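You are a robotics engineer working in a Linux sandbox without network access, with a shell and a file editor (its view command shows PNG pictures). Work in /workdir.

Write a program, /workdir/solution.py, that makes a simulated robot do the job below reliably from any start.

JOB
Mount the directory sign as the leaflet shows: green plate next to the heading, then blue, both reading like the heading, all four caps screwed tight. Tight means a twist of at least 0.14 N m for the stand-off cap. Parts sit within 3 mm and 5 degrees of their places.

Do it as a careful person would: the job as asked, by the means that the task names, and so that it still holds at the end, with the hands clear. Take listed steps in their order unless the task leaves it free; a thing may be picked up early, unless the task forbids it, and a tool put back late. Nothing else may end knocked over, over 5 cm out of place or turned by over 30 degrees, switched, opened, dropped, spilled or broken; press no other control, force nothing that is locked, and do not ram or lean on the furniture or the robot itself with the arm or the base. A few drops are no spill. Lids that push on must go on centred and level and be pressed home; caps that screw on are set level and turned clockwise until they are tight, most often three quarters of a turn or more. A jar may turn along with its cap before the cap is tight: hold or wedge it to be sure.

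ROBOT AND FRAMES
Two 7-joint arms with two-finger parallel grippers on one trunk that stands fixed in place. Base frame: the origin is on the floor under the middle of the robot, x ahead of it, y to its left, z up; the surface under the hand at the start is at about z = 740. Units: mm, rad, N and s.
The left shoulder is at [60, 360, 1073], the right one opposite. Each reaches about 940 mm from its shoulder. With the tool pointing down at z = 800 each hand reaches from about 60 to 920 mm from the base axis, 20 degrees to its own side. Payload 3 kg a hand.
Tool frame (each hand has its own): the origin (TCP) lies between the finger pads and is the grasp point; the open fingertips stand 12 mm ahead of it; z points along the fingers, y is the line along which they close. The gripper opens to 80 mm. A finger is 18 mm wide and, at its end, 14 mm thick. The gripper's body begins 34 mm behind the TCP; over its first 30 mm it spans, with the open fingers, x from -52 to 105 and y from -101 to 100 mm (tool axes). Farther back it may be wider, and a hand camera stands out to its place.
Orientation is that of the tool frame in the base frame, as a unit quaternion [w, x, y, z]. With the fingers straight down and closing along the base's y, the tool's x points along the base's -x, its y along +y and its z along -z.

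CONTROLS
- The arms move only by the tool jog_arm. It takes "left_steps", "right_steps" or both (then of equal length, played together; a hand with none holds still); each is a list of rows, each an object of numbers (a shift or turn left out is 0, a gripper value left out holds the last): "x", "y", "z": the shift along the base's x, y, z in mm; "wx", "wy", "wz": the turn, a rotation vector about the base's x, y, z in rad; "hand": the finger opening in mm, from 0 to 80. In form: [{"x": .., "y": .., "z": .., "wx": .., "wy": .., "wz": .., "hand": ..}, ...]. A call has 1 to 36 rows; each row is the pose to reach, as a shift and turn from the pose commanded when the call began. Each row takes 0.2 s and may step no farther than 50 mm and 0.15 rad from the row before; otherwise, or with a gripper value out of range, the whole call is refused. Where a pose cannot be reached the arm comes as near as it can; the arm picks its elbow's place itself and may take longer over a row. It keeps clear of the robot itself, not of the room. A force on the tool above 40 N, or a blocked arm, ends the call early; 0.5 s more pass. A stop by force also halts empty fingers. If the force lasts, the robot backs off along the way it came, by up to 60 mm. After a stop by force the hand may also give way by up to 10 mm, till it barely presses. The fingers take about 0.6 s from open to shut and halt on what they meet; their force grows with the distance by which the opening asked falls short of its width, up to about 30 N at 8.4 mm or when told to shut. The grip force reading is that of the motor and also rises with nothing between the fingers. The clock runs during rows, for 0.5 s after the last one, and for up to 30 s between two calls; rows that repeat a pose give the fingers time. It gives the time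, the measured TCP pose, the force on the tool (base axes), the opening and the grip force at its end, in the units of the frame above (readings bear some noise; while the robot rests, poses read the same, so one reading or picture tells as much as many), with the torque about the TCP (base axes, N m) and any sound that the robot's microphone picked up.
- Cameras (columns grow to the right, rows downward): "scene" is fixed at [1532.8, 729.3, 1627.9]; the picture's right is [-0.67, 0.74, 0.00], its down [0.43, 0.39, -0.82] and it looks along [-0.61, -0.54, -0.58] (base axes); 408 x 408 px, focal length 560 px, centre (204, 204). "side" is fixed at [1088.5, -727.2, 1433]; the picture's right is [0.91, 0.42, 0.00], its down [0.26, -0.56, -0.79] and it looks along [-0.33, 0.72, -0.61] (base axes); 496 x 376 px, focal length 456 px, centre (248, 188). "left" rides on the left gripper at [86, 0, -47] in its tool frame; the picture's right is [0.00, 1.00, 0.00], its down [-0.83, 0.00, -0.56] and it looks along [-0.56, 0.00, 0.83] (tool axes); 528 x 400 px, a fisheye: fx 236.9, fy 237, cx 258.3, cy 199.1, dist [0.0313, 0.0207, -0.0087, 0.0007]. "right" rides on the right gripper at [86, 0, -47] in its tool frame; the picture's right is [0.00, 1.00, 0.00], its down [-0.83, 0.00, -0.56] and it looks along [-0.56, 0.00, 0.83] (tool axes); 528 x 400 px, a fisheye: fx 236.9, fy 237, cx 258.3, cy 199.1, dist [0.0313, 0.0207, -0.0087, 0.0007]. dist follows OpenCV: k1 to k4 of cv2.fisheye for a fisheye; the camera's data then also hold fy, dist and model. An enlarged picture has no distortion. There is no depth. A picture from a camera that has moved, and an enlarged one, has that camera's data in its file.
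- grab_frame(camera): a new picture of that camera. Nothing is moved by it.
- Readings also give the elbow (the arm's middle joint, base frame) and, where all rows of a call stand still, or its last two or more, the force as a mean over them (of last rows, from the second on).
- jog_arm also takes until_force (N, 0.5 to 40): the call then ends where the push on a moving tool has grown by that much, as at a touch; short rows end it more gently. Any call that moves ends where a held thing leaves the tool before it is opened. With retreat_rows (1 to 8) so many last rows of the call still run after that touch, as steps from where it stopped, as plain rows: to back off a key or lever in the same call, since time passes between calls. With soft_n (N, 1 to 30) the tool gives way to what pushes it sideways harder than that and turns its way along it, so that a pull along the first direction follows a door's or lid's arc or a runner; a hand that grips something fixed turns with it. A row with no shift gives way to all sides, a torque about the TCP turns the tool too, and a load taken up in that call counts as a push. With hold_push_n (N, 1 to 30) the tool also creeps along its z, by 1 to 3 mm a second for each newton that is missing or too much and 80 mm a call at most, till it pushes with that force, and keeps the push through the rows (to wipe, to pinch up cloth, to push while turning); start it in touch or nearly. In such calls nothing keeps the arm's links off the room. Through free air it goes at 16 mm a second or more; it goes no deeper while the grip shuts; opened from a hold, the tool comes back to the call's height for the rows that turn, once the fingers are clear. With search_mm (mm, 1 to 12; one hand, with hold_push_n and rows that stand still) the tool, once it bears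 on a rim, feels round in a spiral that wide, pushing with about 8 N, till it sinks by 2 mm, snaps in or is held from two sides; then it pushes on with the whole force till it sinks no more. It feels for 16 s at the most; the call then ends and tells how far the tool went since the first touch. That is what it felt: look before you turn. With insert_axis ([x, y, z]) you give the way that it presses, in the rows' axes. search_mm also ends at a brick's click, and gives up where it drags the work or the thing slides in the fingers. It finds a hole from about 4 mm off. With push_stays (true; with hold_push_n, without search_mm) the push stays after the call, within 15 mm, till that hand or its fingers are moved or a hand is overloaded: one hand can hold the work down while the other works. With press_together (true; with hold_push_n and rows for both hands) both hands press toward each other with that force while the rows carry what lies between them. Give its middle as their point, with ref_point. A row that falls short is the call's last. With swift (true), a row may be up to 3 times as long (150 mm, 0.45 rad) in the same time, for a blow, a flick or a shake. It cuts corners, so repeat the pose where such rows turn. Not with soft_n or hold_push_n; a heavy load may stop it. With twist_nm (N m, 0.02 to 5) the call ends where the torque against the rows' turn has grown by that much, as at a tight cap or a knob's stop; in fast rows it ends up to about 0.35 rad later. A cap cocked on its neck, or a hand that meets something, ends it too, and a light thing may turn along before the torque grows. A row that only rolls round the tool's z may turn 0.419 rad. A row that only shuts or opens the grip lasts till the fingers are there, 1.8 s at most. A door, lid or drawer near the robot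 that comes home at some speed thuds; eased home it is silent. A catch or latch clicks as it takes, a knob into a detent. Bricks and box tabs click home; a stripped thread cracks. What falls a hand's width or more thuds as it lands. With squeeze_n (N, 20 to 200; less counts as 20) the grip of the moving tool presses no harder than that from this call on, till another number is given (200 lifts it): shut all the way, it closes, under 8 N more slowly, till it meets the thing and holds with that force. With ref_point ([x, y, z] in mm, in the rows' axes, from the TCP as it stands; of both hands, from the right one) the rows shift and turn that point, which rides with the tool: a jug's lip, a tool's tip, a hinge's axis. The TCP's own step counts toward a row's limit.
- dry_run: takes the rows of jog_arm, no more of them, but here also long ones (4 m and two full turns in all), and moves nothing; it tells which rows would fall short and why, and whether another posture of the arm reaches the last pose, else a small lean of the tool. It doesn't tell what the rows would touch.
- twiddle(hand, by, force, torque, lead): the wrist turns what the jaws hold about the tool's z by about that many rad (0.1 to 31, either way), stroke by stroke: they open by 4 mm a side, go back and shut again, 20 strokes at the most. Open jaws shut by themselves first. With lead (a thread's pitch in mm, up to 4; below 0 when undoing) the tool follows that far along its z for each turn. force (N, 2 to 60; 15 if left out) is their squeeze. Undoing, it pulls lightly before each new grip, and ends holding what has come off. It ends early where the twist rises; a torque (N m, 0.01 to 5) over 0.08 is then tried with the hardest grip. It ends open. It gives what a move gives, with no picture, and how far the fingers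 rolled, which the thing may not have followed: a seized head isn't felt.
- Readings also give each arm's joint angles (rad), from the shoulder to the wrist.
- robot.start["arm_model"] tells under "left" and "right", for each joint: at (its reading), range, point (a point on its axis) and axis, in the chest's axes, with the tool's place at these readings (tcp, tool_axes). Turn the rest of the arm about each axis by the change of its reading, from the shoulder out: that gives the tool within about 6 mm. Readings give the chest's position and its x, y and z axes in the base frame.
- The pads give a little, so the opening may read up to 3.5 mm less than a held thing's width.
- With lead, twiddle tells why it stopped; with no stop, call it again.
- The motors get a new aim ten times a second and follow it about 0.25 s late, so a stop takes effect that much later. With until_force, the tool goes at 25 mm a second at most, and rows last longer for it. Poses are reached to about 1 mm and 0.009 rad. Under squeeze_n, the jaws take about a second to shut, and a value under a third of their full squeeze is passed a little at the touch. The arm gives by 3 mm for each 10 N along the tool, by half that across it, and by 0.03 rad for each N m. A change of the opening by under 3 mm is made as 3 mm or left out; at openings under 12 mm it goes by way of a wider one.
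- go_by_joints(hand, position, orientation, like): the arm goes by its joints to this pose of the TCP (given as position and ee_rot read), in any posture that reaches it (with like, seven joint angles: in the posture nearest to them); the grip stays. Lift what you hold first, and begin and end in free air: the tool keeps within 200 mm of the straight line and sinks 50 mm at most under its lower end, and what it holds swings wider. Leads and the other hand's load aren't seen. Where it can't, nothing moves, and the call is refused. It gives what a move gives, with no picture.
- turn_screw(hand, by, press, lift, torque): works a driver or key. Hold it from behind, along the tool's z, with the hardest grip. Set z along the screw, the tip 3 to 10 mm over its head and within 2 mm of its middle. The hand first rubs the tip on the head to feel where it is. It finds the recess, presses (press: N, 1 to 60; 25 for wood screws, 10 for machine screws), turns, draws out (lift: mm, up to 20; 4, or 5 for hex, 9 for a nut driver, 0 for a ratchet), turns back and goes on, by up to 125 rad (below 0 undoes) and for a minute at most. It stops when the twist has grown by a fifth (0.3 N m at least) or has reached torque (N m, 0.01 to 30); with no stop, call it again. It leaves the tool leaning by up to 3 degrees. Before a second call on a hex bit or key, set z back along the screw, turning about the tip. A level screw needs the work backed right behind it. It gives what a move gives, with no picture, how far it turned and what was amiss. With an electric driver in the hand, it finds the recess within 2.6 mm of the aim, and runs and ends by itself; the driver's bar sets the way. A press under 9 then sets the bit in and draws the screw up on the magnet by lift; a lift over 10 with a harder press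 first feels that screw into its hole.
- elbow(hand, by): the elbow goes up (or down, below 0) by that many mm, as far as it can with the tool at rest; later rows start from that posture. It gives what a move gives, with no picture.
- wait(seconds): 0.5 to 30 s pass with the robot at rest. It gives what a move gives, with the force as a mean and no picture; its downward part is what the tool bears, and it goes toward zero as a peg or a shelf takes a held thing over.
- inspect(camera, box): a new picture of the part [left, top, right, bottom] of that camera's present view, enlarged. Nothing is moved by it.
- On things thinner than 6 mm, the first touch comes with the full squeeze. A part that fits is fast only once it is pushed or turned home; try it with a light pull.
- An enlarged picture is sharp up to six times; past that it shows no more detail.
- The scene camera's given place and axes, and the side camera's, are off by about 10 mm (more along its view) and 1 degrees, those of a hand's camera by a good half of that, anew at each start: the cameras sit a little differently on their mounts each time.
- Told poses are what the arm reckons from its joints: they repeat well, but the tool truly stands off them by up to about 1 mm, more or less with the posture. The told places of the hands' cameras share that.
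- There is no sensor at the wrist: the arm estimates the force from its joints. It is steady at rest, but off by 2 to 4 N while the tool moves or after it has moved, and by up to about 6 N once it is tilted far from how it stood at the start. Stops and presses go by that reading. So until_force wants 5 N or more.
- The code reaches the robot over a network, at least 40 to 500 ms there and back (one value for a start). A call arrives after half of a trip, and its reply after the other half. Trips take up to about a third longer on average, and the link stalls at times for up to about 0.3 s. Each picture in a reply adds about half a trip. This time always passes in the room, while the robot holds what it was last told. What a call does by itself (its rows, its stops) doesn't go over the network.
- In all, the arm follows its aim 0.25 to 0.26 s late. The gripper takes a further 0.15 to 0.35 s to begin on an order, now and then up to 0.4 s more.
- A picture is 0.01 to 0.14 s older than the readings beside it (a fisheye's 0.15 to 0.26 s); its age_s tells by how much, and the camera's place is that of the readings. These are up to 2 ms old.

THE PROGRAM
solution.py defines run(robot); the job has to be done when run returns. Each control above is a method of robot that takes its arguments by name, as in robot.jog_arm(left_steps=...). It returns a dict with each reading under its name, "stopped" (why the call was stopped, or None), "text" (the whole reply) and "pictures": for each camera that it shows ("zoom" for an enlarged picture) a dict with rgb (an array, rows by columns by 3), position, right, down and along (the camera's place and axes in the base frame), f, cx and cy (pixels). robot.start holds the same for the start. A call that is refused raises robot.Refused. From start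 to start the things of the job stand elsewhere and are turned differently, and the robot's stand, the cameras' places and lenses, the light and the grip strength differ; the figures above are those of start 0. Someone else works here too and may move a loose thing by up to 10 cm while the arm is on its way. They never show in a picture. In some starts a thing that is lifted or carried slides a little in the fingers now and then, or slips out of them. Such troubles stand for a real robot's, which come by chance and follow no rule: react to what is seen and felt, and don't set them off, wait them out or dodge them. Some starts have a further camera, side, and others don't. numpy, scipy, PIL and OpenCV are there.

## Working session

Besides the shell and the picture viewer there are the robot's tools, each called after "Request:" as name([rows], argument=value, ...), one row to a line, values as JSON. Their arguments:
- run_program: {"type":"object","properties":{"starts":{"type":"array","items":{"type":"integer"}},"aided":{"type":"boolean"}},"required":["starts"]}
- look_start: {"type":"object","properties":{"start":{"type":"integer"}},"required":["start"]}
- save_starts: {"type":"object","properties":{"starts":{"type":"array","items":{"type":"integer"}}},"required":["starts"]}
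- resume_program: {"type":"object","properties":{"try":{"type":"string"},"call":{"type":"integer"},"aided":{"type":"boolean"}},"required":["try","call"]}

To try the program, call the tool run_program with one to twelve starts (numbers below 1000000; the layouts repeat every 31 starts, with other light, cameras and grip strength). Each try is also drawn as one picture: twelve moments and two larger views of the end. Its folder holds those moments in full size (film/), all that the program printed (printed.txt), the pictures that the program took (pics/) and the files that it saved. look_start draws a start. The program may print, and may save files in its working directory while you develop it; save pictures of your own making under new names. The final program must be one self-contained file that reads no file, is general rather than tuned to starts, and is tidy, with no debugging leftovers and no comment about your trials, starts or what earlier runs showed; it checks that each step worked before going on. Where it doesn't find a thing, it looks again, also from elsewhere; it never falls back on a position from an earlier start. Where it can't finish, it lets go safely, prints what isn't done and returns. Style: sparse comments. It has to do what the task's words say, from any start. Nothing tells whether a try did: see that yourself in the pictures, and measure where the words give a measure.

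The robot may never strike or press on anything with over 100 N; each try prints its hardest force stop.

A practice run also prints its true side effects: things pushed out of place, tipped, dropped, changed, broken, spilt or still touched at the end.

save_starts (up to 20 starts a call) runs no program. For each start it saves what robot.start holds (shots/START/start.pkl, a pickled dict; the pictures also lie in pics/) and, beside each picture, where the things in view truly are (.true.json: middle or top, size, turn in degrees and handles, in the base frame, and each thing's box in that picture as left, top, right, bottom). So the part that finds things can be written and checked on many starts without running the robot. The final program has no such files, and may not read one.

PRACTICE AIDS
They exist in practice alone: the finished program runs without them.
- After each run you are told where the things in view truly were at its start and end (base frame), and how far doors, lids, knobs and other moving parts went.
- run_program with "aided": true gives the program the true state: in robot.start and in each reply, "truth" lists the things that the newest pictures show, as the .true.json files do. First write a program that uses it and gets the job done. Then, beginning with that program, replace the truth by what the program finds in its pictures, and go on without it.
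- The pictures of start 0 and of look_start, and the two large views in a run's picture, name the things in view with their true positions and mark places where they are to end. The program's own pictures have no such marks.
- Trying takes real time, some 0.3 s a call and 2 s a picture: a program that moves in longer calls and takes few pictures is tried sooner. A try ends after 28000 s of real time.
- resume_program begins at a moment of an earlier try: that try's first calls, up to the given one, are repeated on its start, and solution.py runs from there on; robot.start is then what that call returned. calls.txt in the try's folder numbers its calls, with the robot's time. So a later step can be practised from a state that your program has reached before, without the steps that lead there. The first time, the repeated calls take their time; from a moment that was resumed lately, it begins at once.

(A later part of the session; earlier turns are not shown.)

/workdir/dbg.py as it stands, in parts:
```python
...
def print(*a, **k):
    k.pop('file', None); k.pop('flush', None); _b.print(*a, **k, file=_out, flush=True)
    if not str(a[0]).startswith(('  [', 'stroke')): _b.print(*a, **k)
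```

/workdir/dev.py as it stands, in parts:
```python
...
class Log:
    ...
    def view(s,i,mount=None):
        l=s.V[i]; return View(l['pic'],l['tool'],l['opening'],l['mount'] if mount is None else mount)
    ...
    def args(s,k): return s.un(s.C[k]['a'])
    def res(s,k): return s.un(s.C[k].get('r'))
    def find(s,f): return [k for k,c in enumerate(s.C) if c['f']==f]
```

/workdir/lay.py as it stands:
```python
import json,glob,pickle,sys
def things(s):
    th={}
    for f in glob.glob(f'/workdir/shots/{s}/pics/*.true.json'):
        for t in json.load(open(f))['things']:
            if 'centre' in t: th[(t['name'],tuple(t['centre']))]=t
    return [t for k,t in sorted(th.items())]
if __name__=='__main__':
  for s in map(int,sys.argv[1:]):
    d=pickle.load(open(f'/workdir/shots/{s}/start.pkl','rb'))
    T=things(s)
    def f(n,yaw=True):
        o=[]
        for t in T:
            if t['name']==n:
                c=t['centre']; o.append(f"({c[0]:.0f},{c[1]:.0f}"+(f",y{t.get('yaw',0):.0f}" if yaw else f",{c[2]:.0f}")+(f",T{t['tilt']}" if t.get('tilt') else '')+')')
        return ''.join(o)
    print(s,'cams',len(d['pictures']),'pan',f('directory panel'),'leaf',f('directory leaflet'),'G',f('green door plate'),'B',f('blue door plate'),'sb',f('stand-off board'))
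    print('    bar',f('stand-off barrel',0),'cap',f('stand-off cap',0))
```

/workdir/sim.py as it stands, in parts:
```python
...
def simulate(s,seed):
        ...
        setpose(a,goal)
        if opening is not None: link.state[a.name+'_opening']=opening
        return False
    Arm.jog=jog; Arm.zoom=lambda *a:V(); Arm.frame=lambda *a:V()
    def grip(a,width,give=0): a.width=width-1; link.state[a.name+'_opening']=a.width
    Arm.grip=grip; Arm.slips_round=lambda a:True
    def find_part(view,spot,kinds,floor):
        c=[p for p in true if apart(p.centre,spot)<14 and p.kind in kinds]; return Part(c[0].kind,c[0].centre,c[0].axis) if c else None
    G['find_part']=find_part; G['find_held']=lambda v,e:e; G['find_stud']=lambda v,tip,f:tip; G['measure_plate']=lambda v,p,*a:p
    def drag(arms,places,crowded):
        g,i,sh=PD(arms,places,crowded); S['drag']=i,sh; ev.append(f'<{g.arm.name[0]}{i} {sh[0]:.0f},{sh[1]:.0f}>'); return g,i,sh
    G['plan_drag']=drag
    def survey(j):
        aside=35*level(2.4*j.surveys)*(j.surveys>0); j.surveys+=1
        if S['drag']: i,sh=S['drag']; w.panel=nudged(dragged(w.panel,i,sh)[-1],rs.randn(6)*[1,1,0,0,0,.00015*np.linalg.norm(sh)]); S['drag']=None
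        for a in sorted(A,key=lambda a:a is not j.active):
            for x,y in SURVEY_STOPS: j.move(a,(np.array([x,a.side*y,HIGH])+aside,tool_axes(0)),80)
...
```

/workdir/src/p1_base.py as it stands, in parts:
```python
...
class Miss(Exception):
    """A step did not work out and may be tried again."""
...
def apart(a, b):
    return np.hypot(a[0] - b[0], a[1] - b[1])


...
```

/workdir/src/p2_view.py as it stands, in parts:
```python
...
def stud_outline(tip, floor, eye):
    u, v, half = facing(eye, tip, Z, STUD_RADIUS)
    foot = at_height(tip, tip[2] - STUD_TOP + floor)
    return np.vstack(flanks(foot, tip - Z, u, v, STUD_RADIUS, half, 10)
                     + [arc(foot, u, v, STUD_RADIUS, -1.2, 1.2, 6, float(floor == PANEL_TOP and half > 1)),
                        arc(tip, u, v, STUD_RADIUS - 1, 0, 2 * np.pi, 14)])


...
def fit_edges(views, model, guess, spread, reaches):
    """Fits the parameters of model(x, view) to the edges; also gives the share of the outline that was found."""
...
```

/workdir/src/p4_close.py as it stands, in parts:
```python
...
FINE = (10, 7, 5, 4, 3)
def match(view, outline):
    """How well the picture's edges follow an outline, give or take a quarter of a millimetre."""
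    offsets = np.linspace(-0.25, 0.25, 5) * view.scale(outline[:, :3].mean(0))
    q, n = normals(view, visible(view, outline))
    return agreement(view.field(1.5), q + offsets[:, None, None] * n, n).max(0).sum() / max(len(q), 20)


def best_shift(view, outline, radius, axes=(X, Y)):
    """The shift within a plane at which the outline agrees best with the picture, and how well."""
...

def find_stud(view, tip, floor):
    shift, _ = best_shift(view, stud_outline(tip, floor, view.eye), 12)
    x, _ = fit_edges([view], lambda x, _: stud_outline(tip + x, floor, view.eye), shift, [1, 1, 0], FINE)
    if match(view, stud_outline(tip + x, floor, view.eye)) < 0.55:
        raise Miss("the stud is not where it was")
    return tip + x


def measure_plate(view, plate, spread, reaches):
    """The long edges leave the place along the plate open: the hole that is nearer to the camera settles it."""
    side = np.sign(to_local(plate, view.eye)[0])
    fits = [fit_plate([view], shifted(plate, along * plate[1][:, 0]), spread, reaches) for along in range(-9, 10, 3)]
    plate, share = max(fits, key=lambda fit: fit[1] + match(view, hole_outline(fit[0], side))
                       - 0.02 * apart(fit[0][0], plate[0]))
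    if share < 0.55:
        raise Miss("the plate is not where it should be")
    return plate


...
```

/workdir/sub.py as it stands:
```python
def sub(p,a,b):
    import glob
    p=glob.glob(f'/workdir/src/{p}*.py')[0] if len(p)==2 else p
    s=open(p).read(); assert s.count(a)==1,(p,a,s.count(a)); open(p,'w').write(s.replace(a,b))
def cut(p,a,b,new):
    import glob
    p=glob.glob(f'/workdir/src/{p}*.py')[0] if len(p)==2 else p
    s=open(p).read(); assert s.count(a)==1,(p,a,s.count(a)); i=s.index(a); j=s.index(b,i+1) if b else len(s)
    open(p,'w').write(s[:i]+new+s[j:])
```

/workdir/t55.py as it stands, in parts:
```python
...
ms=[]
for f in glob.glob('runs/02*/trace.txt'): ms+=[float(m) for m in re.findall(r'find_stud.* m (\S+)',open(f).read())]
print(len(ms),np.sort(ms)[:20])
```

View /workdir/v/a.png

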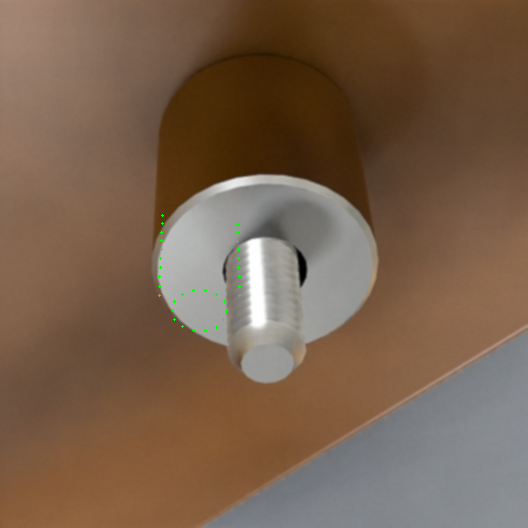

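```bash
cd /workdir && cat > e6.py <<'E'
from sub import *
cut('p4','''def find_stud(view''','''def measure_plate''','''def find_stud(view, tip, floor):
    def outline(x, _=None):
        return stud_outline(tip + x, floor, view.eye)

    guesses = [best_shift(view, outline(0), radius)[0] for radius in (3, 12)]
    x = max((fit_edges([view], outline, guess, [1, 1, 0], FINE)[0] for guess in guesses),
            key=lambda x: match(view, outline(x)))
    if match(view, outline(x)) < 0.6:
        raise Miss("the stud is not where it was")
    return tip + x


''')
E
python3 e6.py; cat > t56.py <<'E'
from dev import *
import sys
n=0
for d in sorted(glob.glob('runs/02*'))[int(sys.argv[1])::2]:
    L=Log(d[5:])
    for k in L.find('find_stud'):
        a=L.args(k); old=L.res(k); n+=1
        try: r=find_stud(*a)
        except Miss: print(d,k,'MISS',old is None); continue
        if old is None or apart(old,r)>.25: print(d,k,old,r,round(match(a[0],stud_outline(r,a[2],a[0].eye)),2))
print(n)
E
(python3 t56.py 0 > o0.txt 2>&1 & python3 t56.py 1 > o1.txt 2>&1; wait); cat o0.txt o1.txt | cut -c1-170 | tail -20;  (python3 sim.py $(seq 0 15) > o0.txt 2>&1 & python3 sim.py $(seq 16 30) > o1.txt 2>&1; wait); cat o0.txt o1.txt | cut -c1-200 | paste - - - | column -t -s$'\t'
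```

```text
108
runs/022_start80 66 MISS True
runs/023_start102 29 None [661.04  41.62 788.8 ] 0.86
152bash: column: command not found
```

```bash
cd /workdir && cat o0.txt o1.txt | cut -c1-200 | paste - - -
```

```text
0 0 ok 11s turn 0 sets 5 drags 0 	1 0 ok 5s turn 0 sets 2 drags 0 	2 0 ok 11s turn 0 sets 4 drags 0 
3 0 ok 5s turn 0 sets 1 drags 0 	4 0 ok 10s turn 0 sets 4 drags 0 	5 0 ok 12s turn 2 sets 3 drags 1 
6 0 ok 11s turn 23 sets 1 drags 2 	7 0 ok 5s turn 0 sets 2 drags 0 	8 0 ok 3s turn 0 sets 0 drags 0 
9 0 ok 24s turn -58 sets 4 drags 6 	10 0 ok 18s turn 15 sets 4 drags 1 	11 0 ok 7s turn 0 sets 2 drags 0 
12 0 ok 19s turn 11 sets 5 drags 1 	13 0 ok 21s turn 6 sets 5 drags 2 	14 0 ok 5s turn 0 sets 2 drags 0 
15 0 ok 9s turn 0 sets 3 drags 0 	16 0 ok 4s turn 0 sets 1 drags 0 	17 0 ok 12s turn 0 sets 4 drags 0 
18 0 ok 5s turn 0 sets 1 drags 0 	19 0 ok 7s turn 0 sets 2 drags 0 	20 0 ok 12s turn 0 sets 3 drags 0 
21 0 ok 5s turn 0 sets 2 drags 0 	22 0 ok 17s turn -10 sets 6 drags 1 	23 0 ok 15s turn 5 sets 3 drags 1 
24 0 ok 36s turn -78 sets 5 drags 5 	25 0 ok 18s turn 44 sets 4 drags 4 	26 0 ok 17s turn 17 sets 5 drags 1 
27 0 ok 22s turn 15 sets 7 drags 1 	28 0 ok 7s turn 0 sets 4 drags 0 	29 0 ok 9s turn 0 sets 2 drags 0 
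30 0 ok 6s turn 0 sets 2 drags 0 		
```

View /workdir/runs/023_start102/film.png

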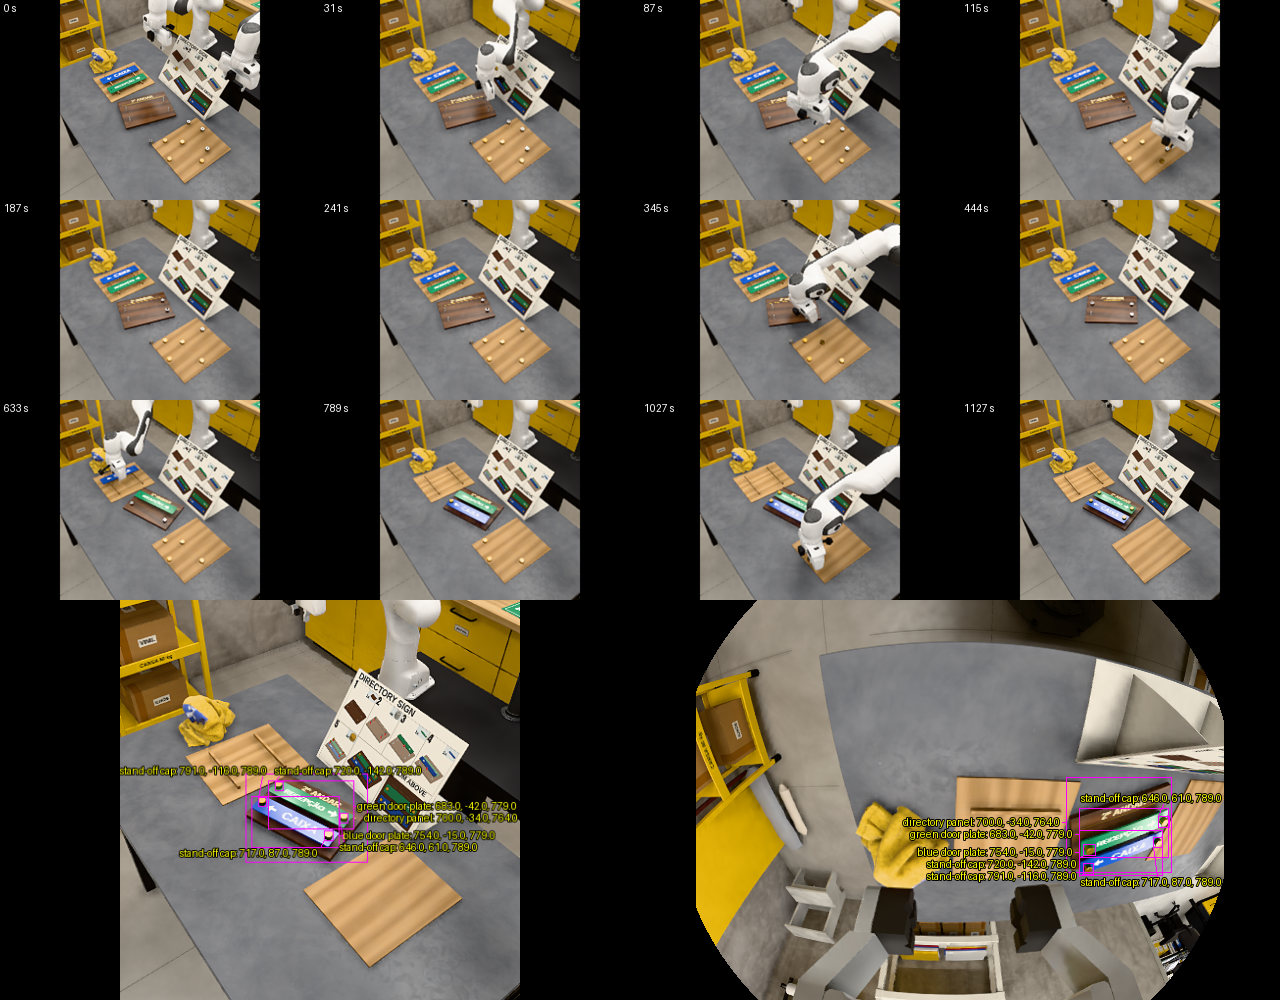

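```bash
cd /workdir; ls runs/023_start102 runs/023_start102/film
```

```text
runs/023_start102:
calls.txt
film
film.png
log.pkl
pics
printed.txt
solution.py
trace.txt

runs/023_start102/film:
00_0s.png
01_31s.png
02_87s.png
03_115s.png
04_187s.png
05_241s.png
06_345s.png
07_444s.png
08_633s.png
09_789s.png
10_1027s.png
11_1127s.png
```

```bash
cd /workdir
./mk d
```

```text
2066 solution.py
```

Request:
run_program(starts=[112,113,114,115,116,117,118,119,120,121,122,123])

```text
start 112: the program ran to its end; ended at 797 s after 445 calls; force stops 0; side effects: none; picture: runs/024_start112/film.png
truly, at the start (base frame, mm): directory panel middle [596.0, 106.0, 764.0], turned -174.0 degrees; stand-off barrel middle [701.0, -248.0, 756.0], turned 93.0 degrees; stand-off barrel middle [722.0, -367.0, 756.0], turned 57.0 degrees; stand-off barrel middle [540.0, -99.0, 750.0], turned -138.0 degrees; stand-off barrel middle [743.0, -207.0, 756.0], turned 176.0 degrees; green door plate middle [650.0, 327.0, 760.0], turned 0.0 degrees; blue door plate middle [650.0, 423.0, 760.0], turned 0.0 degrees; stand-off cap middle [509.0, -174.0, 753.0], turned 58.0 degrees; stand-off cap middle [340.0, -130.0, 747.0], turned -133.0 degrees; stand-off cap middle [596.0, -209.0, 753.0], turned -89.0 degrees; stand-off cap middle [611.0, -264.0, 753.0], turned -136.0 degrees; stand-off board middle [642.0, -278.0, 743.0], turned -89.0 degrees; plate board middle [650.0, 375.0, 749.0], turned -90.0 degrees; directory leaflet middle [910.0, 70.0, 873.0], turned -90.0 degrees
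truly, at the end (base frame, mm): directory panel middle [598.0, 108.0, 764.0], turned -174.0 degrees; stand-off barrel middle [699.0, 178.0, 767.0], turned 90.0 degrees; stand-off barrel middle [708.0, 102.0, 767.0], turned 62.0 degrees; stand-off barrel middle [484.0, 153.0, 767.0], turned -144.0 degrees; stand-off barrel middle [492.0, 78.0, 767.0], turned -178.0 degrees; green door plate middle [601.0, 91.0, 779.0], turned -174.0 degrees; blue door plate middle [592.0, 165.0, 779.0], turned -174.0 degrees; stand-off cap middle [707.0, 102.0, 789.0], turned 103.0 degrees; stand-off cap middle [484.0, 154.0, 789.0], turned -142.0 degrees; stand-off cap middle [699.0, 177.0, 789.0], turned -102.0 degrees; stand-off cap middle [493.0, 78.0, 789.0], turned -116.0 degrees; printed yellow t-shirt middle [621.0, 613.0, 772.0], its own corners (two of the hem, then the upper outer ends) [[625.0, 534.0, 741.0], [617.0, 606.0, 741.0], [719.0, 662.0, 741.0], [544.0, 558.0, 741.0]], the middle of its top edge [643.0, 697.0, 745.0], 20% lying open; plate board middle [650.0, 375.0, 749.0], turned -90.0 degrees; stand-off board middle [642.0, -278.0, 743.0], turned -89.0 degrees
The sign is mounted.

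start 113: the program ran to its end; ended at 976 s after 496 calls; force stops 0; side effects: none; picture: runs/024_start113/film.png
truly, at the start (base frame, mm): directory panel middle [679.0, 21.0, 764.0], turned 85.0 degrees; stand-off barrel middle [551.0, 383.0, 756.0], turned -83.0 degrees; stand-off barrel middle [538.0, 323.0, 756.0], turned -91.0 degrees; stand-off barrel middle [646.0, 200.0, 753.0], turned -31.0 degrees; stand-off barrel middle [503.0, 285.0, 756.0], turned 80.0 degrees; green door plate middle [666.0, -227.0, 760.0], turned -179.0 degrees; blue door plate middle [668.0, -323.0, 760.0], turned -179.0 degrees; stand-off cap middle [753.0, 231.0, 753.0], turned 8.0 degrees; stand-off cap middle [913.0, 236.0, 747.0], turned -138.0 degrees; stand-off cap middle [711.0, 293.0, 753.0], turned 138.0 degrees; stand-off cap middle [665.0, 353.0, 753.0], turned -80.0 degrees; directory leaflet middle [390.0, 30.0, 873.0], turned 90.0 degrees; stand-off board middle [650.0, 335.0, 743.0], turned 90.0 degrees; plate board middle [667.0, -275.0, 749.0], turned 91.0 degrees
truly, at the end (base frame, mm): directory panel middle [676.0, 15.0, 764.0], turned 85.0 degrees; stand-off barrel middle [667.0, 125.0, 767.0], turned -89.0 degrees; stand-off barrel middle [649.0, -90.0, 767.0], turned -83.0 degrees; stand-off barrel middle [743.0, 118.0, 767.0], turned -7.0 degrees; stand-off barrel middle [724.0, -97.0, 767.0], turned 29.0 degrees; green door plate middle [658.0, 18.0, 779.0], turned 85.0 degrees; blue door plate middle [734.0, 10.0, 779.0], turned 85.0 degrees; stand-off cap middle [743.0, 118.0, 789.0], turned -6.0 degrees; stand-off cap middle [667.0, 124.0, 789.0], turned -74.0 degrees; stand-off cap middle [724.0, -97.0, 789.0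], turned 142.0 degrees; stand-off cap middle [648.0, -91.0, 789.0], turned -84.0 degrees; printed yellow t-shirt middle [679.0, -513.0, 772.0], its own corners (two of the hem, then the upper outer ends) [[674.0, -434.0, 741.0], [683.0, -506.0, 741.0], [581.0, -563.0, 741.0], [756.0, -459.0, 741.0]], the middle of its top edge [657.0, -597.0, 745.0], 20% lying open; stand-off board middle [650.0, 335.0, 743.0], turned 90.0 degrees
The sign is mounted.

start 114: the program ran to its end; ended at 1005 s after 572 calls; force stops 0; side effects: none; picture: runs/024_start114/film.png
truly, at the start (base frame, mm): directory panel middle [595.0, 44.0, 764.0], turned 4.0 degrees; stand-off barrel middle [547.0, -136.0, 749.0], turned 10.0 degrees; stand-off barrel middle [821.0, -278.0, 756.0], turned 10.0 degrees; stand-off barrel middle [862.0, -285.0, 752.0], turned 11.0 degrees; stand-off barrel middle [752.0, -150.0, 753.0], turned -63.0 degrees; green door plate middle [700.0, 277.0, 760.0], turned 0.0 degrees; blue door plate middle [700.0, 373.0, 760.0], turned 0.0 degrees; stand-off cap middle [555.0, -221.0, 753.0], turned -14.0 degrees; stand-off cap middle [448.0, -216.0, 747.0], turned -125.0 degrees; stand-off cap middle [683.0, -155.0, 751.0], turned -34.0 degrees; stand-off cap middle [678.0, -270.0, 753.0], turned 127.0 degrees; plate board middle [700.0, 325.0, 749.0], turned -90.0 degrees; stand-off board middle [700.0, -285.0, 743.0], turned -90.0 degrees
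truly, at the end (base frame, mm): directory panel middle [594.0, 42.0, 764.0], turned 3.0 degrees; stand-off barrel middle [701.0, 67.0, 767.0], turned 43.0 degrees; stand-off barrel middle [486.0, 54.0, 767.0], turned 7.0 degrees; stand-off barrel middle [490.0, -21.0, 767.0], turned -16.0 degrees; stand-off barrel middle [706.0, -9.0, 767.0], turned 108.0 degrees; green door plate middle [593.0, 60.0, 779.0], turned 3.0 degrees; blue door plate middle [598.0, -16.0, 779.0], turned 3.0 degrees; stand-off cap middle [706.0, -9.0, 789.0], turned -25.0 degrees; stand-off cap middle [701.0, 67.0, 789.0], turned -128.0 degrees; stand-off cap middle [486.0, 54.0, 789.0], turned -45.0 degrees; stand-off cap middle [490.0, -22.0, 789.0], turned 144.0 degrees; printed yellow t-shirt middle [671.0, 563.0, 772.0], its own corners (two of the hem, then the upper outer ends) [[675.0, 484.0, 741.0], [667.0, 556.0, 741.0], [769.0, 612.0, 741.0], [594.0, 508.0, 741.0]], the middle of its top edge [693.0, 647.0, 745.0], 20% lying open
Trouble in mounting a barrel: what was held has slipped out.
Trouble in mounting a barrel: the barrel is not where it was.
Trouble in mounting a barrel: what was held has slipped out.
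The sign is mounted.

start 115: the program ran to its end; ended at 895 s after 526 calls; force stops 0; side effects: none; picture: runs/024_start115/film.png
truly, at the start (base frame, mm): directory panel middle [799.0, 78.0, 764.0], turned -86.0 degrees; stand-off barrel middle [676.0, 462.0, 756.0], turned 113.0 degrees; stand-off barrel middle [770.0, 421.0, 756.0], turned -148.0 degrees; stand-off barrel middle [687.0, 264.0, 756.0], turned -159.0 degrees; stand-off barrel middle [663.0, 425.0, 756.0], turned 71.0 degrees; green door plate middle [761.0, -172.0, 760.0], turned 179.0 degrees; blue door plate middle [759.0, -268.0, 760.0], turned 179.0 degrees; stand-off cap middle [907.0, 367.0, 751.0], turned 154.0 degrees; stand-off cap middle [855.0, 385.0, 753.0], turned 90.0 degrees; stand-off cap middle [787.0, 253.0, 751.0], turned 118.0 degrees; stand-off cap middle [795.0, 385.0, 753.0], turned 90.0 degrees
truly, at the end (base frame, mm): directory panel middle [726.0, 71.0, 764.0], turned -86.0 degrees; stand-off barrel middle [751.0, -37.0, 767.0], turned 119.0 degrees; stand-off barrel middle [738.0, 179.0, 767.0], turned -151.0 degrees; stand-off barrel middle [661.0, 175.0, 767.0], turned -154.0 degrees; stand-off barrel middle [675.0, -41.0, 767.0], turned 23.0 degrees; green door plate middle [745.0, 72.0, 779.0], turned -86.0 degrees; blue door plate middle [668.0, 67.0, 779.0], turned -87.0 degrees; stand-off cap middle [661.0, 175.0, 789.0], turned -159.0 degrees; stand-off cap middle [675.0, -41.0, 789.0], turned 70.0 degrees; stand-off cap middle [750.0, -36.0, 789.0], turned 115.0 degrees; stand-off cap middle [737.0, 179.0, 789.0], turned 72.0 degrees; directory leaflet middle [479.0, 101.0, 873.0], turned 90.0 degrees
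The sign is mounted.

start 116: the program ran to its end; ended at 936 s after 554 calls; force stops 0; side effects: none; picture: runs/024_start116/film.png
truly, at the start (base frame, mm): directory panel middle [680.0, -29.0, 764.0], turned 0.0 degrees; stand-off barrel middle [671.0, 357.0, 756.0], turned -79.0 degrees; stand-off barrel middle [550.0, 162.0, 756.0], turned -180.0 degrees; stand-off barrel middle [578.0, 371.0, 756.0], turned 75.0 degrees; stand-off barrel middle [517.0, 183.0, 756.0], turned -98.0 degrees; green door plate middle [663.0, -269.0, 760.0], turned 177.0 degrees; blue door plate middle [658.0, -364.0, 760.0], turned 177.0 degrees; stand-off cap middle [799.0, 235.0, 753.0], turned 69.0 degrees; stand-off cap middle [774.0, 282.0, 753.0], turned -145.0 degrees; stand-off cap middle [698.0, 227.0, 753.0], turned 106.0 degrees; stand-off cap middle [695.0, 285.0, 753.0], turned 90.0 degrees; stand-off board middle [650.0, 285.0, 743.0], turned 90.0 degrees; plate board middle [660.0, -317.0, 749.0], turned 87.0 degrees; directory leaflet middle [379.0, -14.0, 873.0], turned 90.0 degrees
truly, at the end (base frame, mm): directory panel middle [670.0, -78.0, 764.0], turned -3.0 degrees; stand-off barrel middle [562.0, -54.0, 767.0], turned -84.0 degrees; stand-off barrel middle [558.0, -130.0, 767.0], turned 170.0 degrees; stand-off barrel middle [779.0, -66.0, 767.0], turned 69.0 degrees; stand-off barrel middle [775.0, -142.0, 767.0], turned -102.0 degrees; green door plate middle [671.0, -60.0, 779.0], turned -3.0 degrees; blue door plate middle [667.0, -137.0, 779.0], turned -3.0 degrees; stand-off cap middle [563.0, -55.0, 789.0], turned 58.0 degrees; stand-off cap middle [559.0, -131.0, 789.0], turned -156.0 degrees; stand-off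 cap middle [778.0, -66.0, 789.0], turned 104.0 degrees; stand-off cap middle [774.0, -142.0, 789.0], turned 84.0 degrees; printed yellow t-shirt middle [679.0, -563.0, 772.0], its own corners (two of the hem, then the upper outer ends) [[674.0, -484.0, 741.0], [683.0, -556.0, 741.0], [581.0, -613.0, 741.0], [756.0, -509.0, 741.0]], the middle of its top edge [657.0, -647.0, 745.0], 20% lying open; plate board middle [660.0, -317.0, 749.0], turned 87.0 degrees; stand-off board middle [650.0, 285.0, 743.0], turned 90.0 degrees
Trouble in mounting the blue plate: what was held has slipped out.
The sign is mounted.

start 117: the program ran to its end; ended at 1397 s after 722 calls; force stops 0; side effects: none; picture: runs/024_start117/film.png
truly, at the start (base frame, mm): directory panel middle [799.0, -70.0, 764.0], turned 23.0 degrees; stand-off barrel middle [603.0, 265.0, 756.0], turned -53.0 degrees; stand-off barrel middle [599.0, 170.0, 756.0], turned 25.0 degrees; stand-off barrel middle [658.0, 120.0, 756.0], turned 177.0 degrees; stand-off barrel middle [740.0, 299.0, 756.0], turned 120.0 degrees; green door plate middle [700.0, -327.0, 760.0], turned 180.0 degrees; blue door plate middle [700.0, -423.0, 760.0], turned 180.0 degrees; stand-off cap middle [882.0, 193.0, 747.0], turned -96.0 degrees; stand-off cap middle [786.0, 184.0, 753.0], turned -8.0 degrees; stand-off cap middle [758.0, 135.0, 753.0], turned 35.0 degrees; stand-off cap middle [718.0, 240.0, 753.0], turned -109.0 degrees; directory leaflet middle [440.0, -70.0, 873.0], turned 90.0 degrees; stand-off board middle [700.0, 235.0, 743.0], turned 90.0 degrees; plate board middle [700.0, -375.0, 749.0], turned 90.0 degrees
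truly, at the end (base frame, mm): directory panel middle [738.0, -113.0, 764.0], turned -3.0 degrees; stand-off barrel middle [847.0, -101.0, 767.0], turned -77.0 degrees; stand-off barrel middle [626.0, -165.0, 767.0], turned -1.0 degrees; stand-off barrel middle [632.0, -88.0, 767.0], turned 129.0 degrees; stand-off barrel middle [842.0, -177.0, 767.0], turned 76.0 degrees; green door plate middle [739.0, -94.0, 779.0], turned -3.0 degrees; blue door plate middle [734.0, -170.0, 779.0], turned -3.0 degrees; stand-off cap middle [631.0, -89.0, 789.0], turned -103.0 degrees; stand-off cap middle [627.0, -164.0, 789.0], turned -19.0 degrees; stand-off cap middle [842.0, -177.0, 789.0], turned 11.0 degrees; stand-off cap middle [847.0, -101.0, 789.0], turned -116.0 degrees
Trouble in mounting the green plate: what was held has slipped out.
Trouble in mounting the green plate: there is no way to take the green plate.
Trouble in mounting the green plate: there is no way to take the green plate.
Trouble in mounting the green plate: there is no way to take the green plate.
Trouble in mounting the green plate: there is no way to take the green plate.
Trouble in mounting the green plate: there is no way to take the green plate.
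Trouble in mounting the green plate: there is no way to take the green plate.
The sign is mounted.

start 118: the program ran to its end; ended at 922 s after 542 calls; force stops 0; side effects: none; picture: runs/024_start118/film.png
truly, at the start (base frame, mm): directory panel middle [707.0, -4.0, 764.0], turned -169.0 degrees; stand-off barrel middle [659.0, 191.0, 749.0], turned -178.0 degrees; stand-off barrel middle [599.0, 224.0, 756.0], turned -134.0 degrees; stand-off barrel middle [733.0, 393.0, 756.0], turned 13.0 degrees; stand-off barrel middle [539.0, 351.0, 753.0], turned 26.0 degrees; green door plate middle [700.0, -227.0, 760.0], turned 180.0 degrees; blue door plate middle [700.0, -323.0, 760.0], turned 180.0 degrees; stand-off cap middle [839.0, 214.0, 753.0], turned -125.0 degrees; stand-off cap middle [903.0, 215.0, 747.0], turned 3.0 degrees; stand-off cap middle [761.0, 230.0, 753.0], turned -5.0 degrees; stand-off cap middle [760.0, 290.0, 753.0], turned 173.0 degrees; plate board middle [700.0, -275.0, 749.0], turned 90.0 degrees; directory leaflet middle [430.0, 25.0, 873.0], turned 91.0 degrees; stand-off board middle [700.0, 335.0, 743.0], turned 90.0 degrees; printed yellow t-shirt middle [729.0, -513.0, 772.0], its own corners (two of the hem, then the upper outer ends) [[724.0, -434.0, 741.0], [733.0, -506.0, 741.0], [631.0, -563.0, 741.0], [806.0, -459.0, 741.0]], the middle of its top edge [707.0, -597.0, 745.0], 20% lying open
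truly, at the end (base frame, mm): directory panel middle [716.0, 36.0, 764.0], turned -123.0 degrees; stand-off barrel middle [609.0, -25.0, 767.0], turned 156.0 degrees; stand-off barrel middle [673.0, -65.0, 767.0], turned -124.0 degrees; stand-off barrel middle [725.0, 158.0, 767.0], turned 24.0 degrees; stand-off barrel middle [790.0, 116.0, 767.0], turned 29.0 degrees; green door plate middle [731.0, 26.0, 779.0], turned -122.0 degrees; blue door plate middle [667.0, 67.0, 779.0], turned -122.0 degrees; stand-off cap middle [673.0, -65.0, 789.0], turned -140.0 degrees; stand-off cap middle [609.0, -24.0, 789.0], turned 23.0 degrees; stand-off cap middle [790.0, 117.0, 789.0], turned -19.0 degrees; stand-off cap middle [726.0, 158.0, 789.0], turned 162.0 degrees; printed yellow t-shirt middle [729.0, -513.0, 772.0], its own corners (two of the hem, then the upper outer ends) [[724.0, -434.0, 741.0], [733.0, -506.0, 741.0], [631.0, -563.0, 741.0], [806.0, -459.0, 741.0]], the middle of its top edge [707.0, -597.0, 745.0], 20% lying open
Trouble in mounting a barrel: what was held has slipped out.
The sign is mounted.

start 119: the program ran to its end; ended at 880 s after 522 calls; force stops 0; side effects: none; picture: runs/024_start119/film.png
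truly, at the start (base frame, mm): directory panel middle [736.0, -106.0, 764.0], turned 159.0 degrees; stand-off barrel middle [627.0, 158.0, 756.0], turned 35.0 degrees; stand-off barrel middle [673.0, 238.0, 756.0], turned 40.0 degrees; stand-off barrel middle [502.0, 141.0, 756.0], turned -52.0 degrees; stand-off barrel middle [626.0, 223.0, 756.0], turned -23.0 degrees; green door plate middle [650.0, -377.0, 760.0], turned 180.0 degrees; blue door plate middle [650.0, -473.0, 760.0], turned 180.0 degrees; stand-off cap middle [785.0, 115.0, 753.0], turned 147.0 degrees; stand-off cap middle [858.0, 99.0, 747.0], turned -134.0 degrees; stand-off cap middle [695.0, 115.0, 753.0], turned 90.0 degrees; stand-off cap middle [678.0, 177.0, 753.0], turned -46.0 degrees; directory leaflet middle [385.0, -135.0, 873.0], turned 88.0 degrees; stand-off board middle [650.0, 185.0, 743.0], turned 90.0 degrees; plate board middle [650.0, -425.0, 749.0], turned 90.0 degrees
truly, at the end (base frame, mm): directory panel middle [679.0, -160.0, 764.0], turned 179.0 degrees; stand-off barrel middle [570.0, -176.0, 767.0], turned 40.0 degrees; stand-off barrel middle [788.0, -104.0, 767.0], turned 44.0 degrees; stand-off barrel middle [787.0, -181.0, 767.0], turned -79.0 degrees; stand-off barrel middle [573.0, -99.0, 767.0], turned -10.0 degrees; green door plate middle [678.0, -178.0, 779.0], turned 179.0 degrees; blue door plate middle [680.0, -101.0, 779.0], turned 179.0 degrees; stand-off cap middle [572.0, -100.0, 789.0], turned 136.0 degrees; stand-off cap middle [571.0, -176.0, 789.0], turned -148.0 degrees; stand-off cap middle [788.0, -105.0, 789.0], turned 87.0 degrees; stand-off cap middle [786.0, -181.0, 789.0], turned -54.0 degrees; directory leaflet middle [385.0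, -135.0, 873.0], turned 88.0 degrees; plate board middle [650.0, -425.0, 749.0], turned 90.0 degrees
The sign is mounted.

start 120: the program ran to its end; ended at 1123 s after 551 calls; force stops 0; side effects: none; picture: runs/024_start120/film.png
truly, at the start (base frame, mm): directory panel middle [732.0, -26.0, 764.0], turned 0.0 degrees; stand-off barrel middle [684.0, 290.0, 756.0], turned -44.0 degrees; stand-off barrel middle [504.0, 278.0, 756.0], turned 118.0 degrees; stand-off barrel middle [526.0, 163.0, 756.0], turned 135.0 degrees; stand-off barrel middle [621.0, 182.0, 756.0], turned 63.0 degrees; green door plate middle [655.0, -324.0, 760.0], turned -179.0 degrees; blue door plate middle [657.0, -420.0, 760.0], turned -179.0 degrees; stand-off cap middle [889.0, 139.0, 747.0], turned 103.0 degrees; stand-off cap middle [856.0, 216.0, 747.0], turned -167.0 degrees; stand-off cap middle [776.0, 103.0, 751.0], turned -46.0 degrees; stand-off cap middle [685.0, 219.0, 753.0], turned 55.0 degrees; plate board middle [656.0, -372.0, 749.0], turned 91.0 degrees; stand-off board middle [650.0, 235.0, 743.0], turned 90.0 degrees; directory leaflet middle [390.0, -70.0, 873.0], turned 90.0 degrees
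truly, at the end (base frame, mm): directory panel middle [668.0, -91.0, 764.0], turned 23.0 degrees; stand-off barrel middle [561.0, -118.0, 767.0], turned -25.0 degrees; stand-off barrel middle [761.0, -32.0, 767.0], turned 113.0 degrees; stand-off barrel middle [791.0, -102.0, 767.0], turned 111.0 degrees; stand-off barrel middle [592.0, -187.0, 767.0], turned 94.0 degrees; green door plate middle [661.0, -75.0, 779.0], turned 23.0 degrees; blue door plate middle [691.0, -145.0, 779.0], turned 24.0 degrees; stand-off cap middle [592.0, -187.0, 789.0], turned 126.0 degrees; stand-off cap middle [562.0, -117.0, 789.0], turned 179.0 degrees; stand-off cap middle [790.0, -102.0, 789.0], turned -51.0 degrees; stand-off cap middle [760.0, -32.0, 789.0], turned 60.0 degrees; plate board middle [656.0, -372.0, 749.0], turned 91.0 degrees; printed yellow t-shirt middle [679.0, -613.0, 772.0], its own corners (two of the hem, then the upper outer ends) [[674.0, -534.0, 741.0], [683.0, -606.0, 741.0], [581.0, -663.0, 741.0], [756.0, -559.0, 741.0]], the middle of its top edge [657.0, -697.0, 745.0], 20% lying open
The sign is mounted.

start 121: the program ran to its end; ended at 541 s after 267 calls; force stops 0; side effects: none; picture: runs/024_start121/film.png
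truly, at the start (base frame, mm): directory panel middle [681.0, 61.0, 764.0], turned -157.0 degrees; stand-off barrel middle [628.0, 265.0, 756.0], turned -28.0 degrees; stand-off barrel middle [737.0, 236.0, 749.0], turned -174.0 degrees; stand-off barrel middle [505.0, 424.0, 756.0], turned 51.0 degrees; stand-off barrel middle [480.0, 379.0, 749.0], turned 85.0 degrees; green door plate middle [650.0, -177.0, 760.0], turned 180.0 degrees; blue door plate middle [650.0, -273.0, 760.0], turned 180.0 degrees; stand-off cap middle [807.0, 270.0, 751.0], turned -121.0 degrees; stand-off cap middle [755.0, 385.0, 753.0], turned 90.0 degrees; stand-off cap middle [714.0, 346.0, 753.0], turned 166.0 degrees; stand-off cap middle [679.0, 421.0, 753.0], turned -50.0 degrees; directory leaflet middle [386.0, 128.0, 873.0], turned 90.0 degrees; stand-off board middle [650.0, 385.0, 743.0], turned 90.0 degrees
truly, at the end (base frame, mm): directory panel middle [681.0, 61.0, 764.0], turned -157.0 degrees; stand-off barrel middle [558.0, 72.0, 767.0], turned -97.0 degrees; stand-off barrel middle [758.0, 155.0, 767.0], turned 93.0 degrees; stand-off barrel middle [588.0, 2.0, 767.0], turned 51.0 degrees; stand-off barrel middle [480.0, 379.0, 749.0], turned 85.0 degrees; green door plate middle [650.0, -177.0, 760.0], turned 180.0 degrees; blue door plate middle [650.0, -273.0, 760.0], turned 180.0 degrees; stand-off cap middle [807.0, 270.0, 751.0], turned -121.0 degrees; stand-off cap middle [755.0, 385.0, 753.0], turned 90.0 degrees; stand-off cap middle [714.0, 346.0, 753.0], turned 166.0 degrees; stand-off cap middle [679.0, 421.0, 753.0], turned -50.0 degrees; printed yellow t-shirt middle [679.0, -463.0, 772.0], its own corners (two of the hem, then the upper outer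 ends) [[674.0, -384.0, 741.0], [683.0, -456.0, 741.0], [581.0, -513.0, 741.0], [756.0, -409.0, 741.0]], the middle of its top edge [657.0, -547.0, 745.0], 20% lying open; directory leaflet middle [386.0, 128.0, 873.0], turned 90.0 degrees; stand-off board middle [650.0, 385.0, 743.0], turned 90.0 degrees
Trouble in mounting a barrel: no barrel is found that can be taken.
Trouble in mounting a barrel: no barrel is found that can be taken.
Trouble in mounting a barrel: no barrel is found that can be taken.
Trouble in mounting a barrel: no barrel is found that can be taken.
Trouble in mounting a barrel: no barrel is found that can be taken.
Trouble in mounting a barrel: no barrel is found that can be taken.
Trouble in mounting a barrel: no barrel is found that can be taken.
Trouble in mounting a barrel: no barrel is found that can be taken.
Trouble in mounting a barrel: no barrel is found that can be taken.
Gave up mounting a barrel.
Not done: 1 barrels not mounted, 4 caps not tight, the green plate not mounted, the blue plate not mounted.

start 122: the program ran to its end; ended at 720 s after 430 calls; force stops 0; side effects: none; picture: runs/024_start122/film.png
truly, at the start (base frame, mm): directory panel middle [671.0, -25.0, 764.0], turned 97.0 degrees; stand-off barrel middle [592.0, 215.0, 756.0], turned 153.0 degrees; stand-off barrel middle [532.0, 366.0, 756.0], turned -96.0 degrees; stand-off barrel middle [599.0, 168.0, 756.0], turned -31.0 degrees; stand-off barrel middle [669.0, 343.0, 756.0], turned 165.0 degrees; green door plate middle [650.0, -277.0, 760.0], turned 180.0 degrees; blue door plate middle [650.0, -373.0, 760.0], turned 180.0 degrees; stand-off cap middle [746.0, 181.0, 753.0], turned -136.0 degrees; stand-off cap middle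 [756.0, 258.0, 753.0], turned 115.0 degrees; stand-off cap middle [705.0, 166.0, 753.0], turned 6.0 degrees; stand-off cap middle [680.0, 277.0, 753.0], turned -150.0 degrees; directory leaflet middle [390.0, -20.0, 873.0], turned 90.0 degrees; stand-off board middle [650.0, 285.0, 743.0], turned 90.0 degrees; plate board middle [650.0, -325.0, 749.0], turned 90.0 degrees
truly, at the end (base frame, mm): directory panel middle [667.0, -27.0, 764.0], turned 98.0 degrees; stand-off barrel middle [635.0, 78.0, 767.0], turned 138.0 degrees; stand-off barrel middle [711.0, 87.0, 767.0], turned -91.0 degrees; stand-off barrel middle [740.0, -127.0, 767.0], turned -38.0 degrees; stand-off barrel middle [664.0, -136.0, 767.0], turned 151.0 degrees; green door plate middle [650.0, -29.0, 779.0], turned 98.0 degrees; blue door plate middle [726.0, -20.0, 779.0], turned 98.0 degrees; stand-off cap middle [739.0, -126.0, 789.0], turned -137.0 degrees; stand-off cap middle [664.0, -137.0, 789.0], turned 110.0 degrees; stand-off cap middle [710.0, 88.0, 789.0], turned -9.0 degrees; stand-off cap middle [635.0, 77.0, 789.0], turned -156.0 degrees; printed yellow t-shirt middle [679.0, -563.0, 772.0], its own corners (two of the hem, then the upper outer ends) [[674.0, -484.0, 741.0], [683.0, -556.0, 741.0], [581.0, -613.0, 741.0], [756.0, -509.0, 741.0]], the middle of its top edge [657.0, -647.0, 745.0], 20% lying open; plate board middle [650.0, -325.0, 749.0], turned 90.0 degrees; stand-off board middle [650.0, 285.0, 743.0], turned 90.0 degrees
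The sign is mounted.

start 123: the program ran to its end; ended at 1053 s after 602 calls; force stops 0; side effects: none; picture: runs/024_start123/film.png
truly, at the start (base frame, mm): directory panel middle [568.0, 84.0, 764.0], turned 85.0 degrees; stand-off barrel middle [654.0, -296.0, 756.0], turned -2.0 degrees; stand-off barrel middle [772.0, -116.0, 756.0], turned -10.0 degrees; stand-off barrel middle [735.0, -228.0, 756.0], turned -134.0 degrees; stand-off barrel middle [825.0, -298.0, 749.0], turned 97.0 degrees; green door plate middle [650.0, 327.0, 760.0], turned 0.0 degrees; blue door plate middle [650.0, 423.0, 760.0], turned 0.0 degrees; stand-off cap middle [470.0, -111.0, 747.0], turned 158.0 degrees; stand-off cap middle [371.0, -123.0, 747.0], turned -161.0 degrees; stand-off cap middle [589.0, -194.0, 753.0], turned 28.0 degrees; stand-off cap middle [605.0, -235.0, 753.0], turned -90.0 degrees; stand-off board middle [650.0, -235.0, 743.0], turned -90.0 degrees; plate board middle [650.0, 375.0, 749.0], turned -90.0 degrees; printed yellow t-shirt middle [621.0, 613.0, 772.0], its own corners (two of the hem, then the upper outer ends) [[625.0, 534.0, 741.0], [617.0, 606.0, 741.0], [719.0, 662.0, 741.0], [544.0, 558.0, 741.0]], the middle of its top edge [643.0, 697.0, 745.0], 20% lying open
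truly, at the end (base frame, mm): directory panel middle [569.0, 83.0, 764.0], turned 85.0 degrees; stand-off barrel middle [638.0, 185.0, 767.0], turned -6.0 degrees; stand-off barrel middle [561.0, 192.0, 767.0], turned -58.0 degrees; stand-off barrel middle [542.0, -23.0, 767.0], turned -140.0 degrees; stand-off barrel middle [617.0, -29.0, 767.0], turned 83.0 degrees; green door plate middle [551.0, 85.0, 779.0], turned 85.0 degrees; blue door plate middle [627.0, 78.0, 779.0], turned 85.0 degrees; stand-off cap middle [617.0, -30.0, 789.0], turned 140.0 degrees; stand-off cap middle [637.0, 185.0, 789.0], turned -174.0 degrees; stand-off cap middle [541.0, -23.0, 789.0], turned 21.0 degrees; stand-off cap middle [561.0, 193.0, 789.0], turned -64.0 degrees; printed yellow t-shirt middle [621.0, 613.0, 772.0], its own corners (two of the hem, then the upper outer ends) [[625.0, 534.0, 741.0], [617.0, 606.0, 741.0], [719.0, 662.0, 741.0], [544.0, 558.0, 741.0]], the middle of its top edge [643.0, 697.0, 745.0], 20% lying open; plate board middle [650.0, 375.0, 749.0], turned -90.0 degrees
Trouble in mounting a barrel: what was held has slipped out.
Trouble in mounting a barrel: what was held has slipped out.
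Trouble in mounting a barrel: no barrel is found that can be taken.
Trouble in mounting the green plate: what was held has slipped out.
The sign is mounted.
```

```bash
cd /workdir
grep -E "find_blobs|Trouble|find_boards" runs/024_start121/trace.txt | cut -c1-250 | head -12; grep find_part runs/024_start121/trace.txt | cut -c1-110 | head -34
```

```text
  [38 t78] #5 find_boards [0, 1, 2, 3, 4, 5] [array([650., 387.]), array([ 650., -226.])] (2.2s)
  [38 t78] #10 find_blobs [0, 1, 2, 3, 4, 5] [(716, 350), (755, 386), (677, 413), (482, 383), (812, 275), (737, 239), (788, 491), (500, 491), (500, 419), (629, 266), (521, 263), (779, 263), (491, 320), (785, 380), (458, -91), (803, 89), (788, 329), (
Trouble in mounting a barrel: no barrel is found that can be taken.
  [143 t264] #43 find_boards [47, 48, 49, 50, 51, 52] [array([650., 386.]), array([ 650., -226.])] (1.7s)
  [145 t274] #48 find_blobs [47, 48, 49, 50, 51, 52] [(716, 350), (680, 422), (755, 386), (482, 383), (812, 275), (491, 320), (512, 500), (779, 263), (311, -88), (512, 266), (518, 467), (554, 89), (437, -94), (1079, -142), (785, 494), (785, 332), (75
Trouble in mounting a barrel: no barrel is found that can be taken.
  [160 t301] #51 find_boards [54, 55, 56, 57, 58, 59] [array([650., 387.]), array([ 650., -226.])] (1.8s)
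  [162 t310] #56 find_blobs [54, 55, 56, 57, 58, 59] [(716, 347), (677, 413), (755, 386), (812, 275), (473, 383), (491, 386), (515, 494), (521, 257), (491, 320), (779, 263), (512, 464), (581, 20), (788, 491), (551, 119), (785, 329), (785, 380), (461,
Trouble in mounting a barrel: no barrel is found that can be taken.
  [177 t338] #59 find_boards [61, 62, 63, 64, 65, 66] [array([650., 386.]), array([ 650., -226.])] (1.7s)
  [179 t347] #64 find_blobs [61, 62, 63, 64, 65, 66] [(716, 350), (755, 386), (680, 422), (482, 383), (809, 278), (491, 317), (779, 263), (515, 494), (512, 266), (557, 89), (515, 467), (788, 491), (440, -94), (755, 137), (785, 332), (458, -88), (581,
Trouble in mounting a barrel: no barrel is found that can be taken.
  [40 t96] #11 find_part [18] barrel [731.32 236.35 749.5 ] tilt 90.0 m 0.69  (0.3s)
  [42 t102] #12 find_part [19] barrel [737.22 237.9  749.5 ] tilt 90.0 m 0.83  (0.4s)
  [43 t102] #13 find_part [20] cap [806.63 271.6  750.88] tilt 24.3 m 0.88  (0.3s)
  [45 t105] #14 find_part [21] cap [714.14 346.68 753.  ] tilt 0.0 m 0.88  (0.4s)
  [46 t105] #15 find_part [22] cap [755.24 385.84 753.  ] tilt 0.0 m 0.89  (0.4s)
  [47 t105] #16 find_part [23] cap [679.18 421.82 753.  ] tilt 0.0 m 0.88  (0.3s)
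  [49 t110] #17 find_part [24] None (0.3s)
  [51 t114] #18 find_part [25] None (0.3s)
  [52 t114] #19 find_part [26] barrel [505.31 424.51 756.  ] tilt 0.0 m 0.84  (0.3s)
  [53 t114] #20 find_part [27] cap [479.74 380.4  747.  ] tilt 0.0 m 0.61  (0.3s)
  [55 t119] #21 find_part [28] barrel [628.23 266.22 756.  ] tilt 0.0 m 0.81  (0.3s)
  [57 t121] #22 find_part [29] barrel [628.39 266.58 756.  ] tilt 0.0 m 0.84  (0.2s)
  [70 t145] #25 find_part [32] barrel [505.92 425.36 756.  ] tilt 0.0 m 0.92  (0.2s)
  [82 t164] #28 find_part [35] barrel [528.1 424.3 756. ] tilt 0.0 m 0.93  (0.2s)
  [84 t166] #29 find_part [36] barrel [527.67 423.96 756.  ] tilt 0.0 m 0.89  (0.2s)
  [101 t196] #34 find_part [40] barrel [737.31 238.51 749.5 ] tilt 90.0 m 0.80  (0.2s)
  [115 t219] #37 find_part [43] barrel [722.94 284.45 756.  ] tilt 0.0 m 0.79  (0.3s)
  [117 t223] #38 find_part [44] barrel [723.05 284.75 756.  ] tilt 0.0 m 0.88  (0.3s)
```

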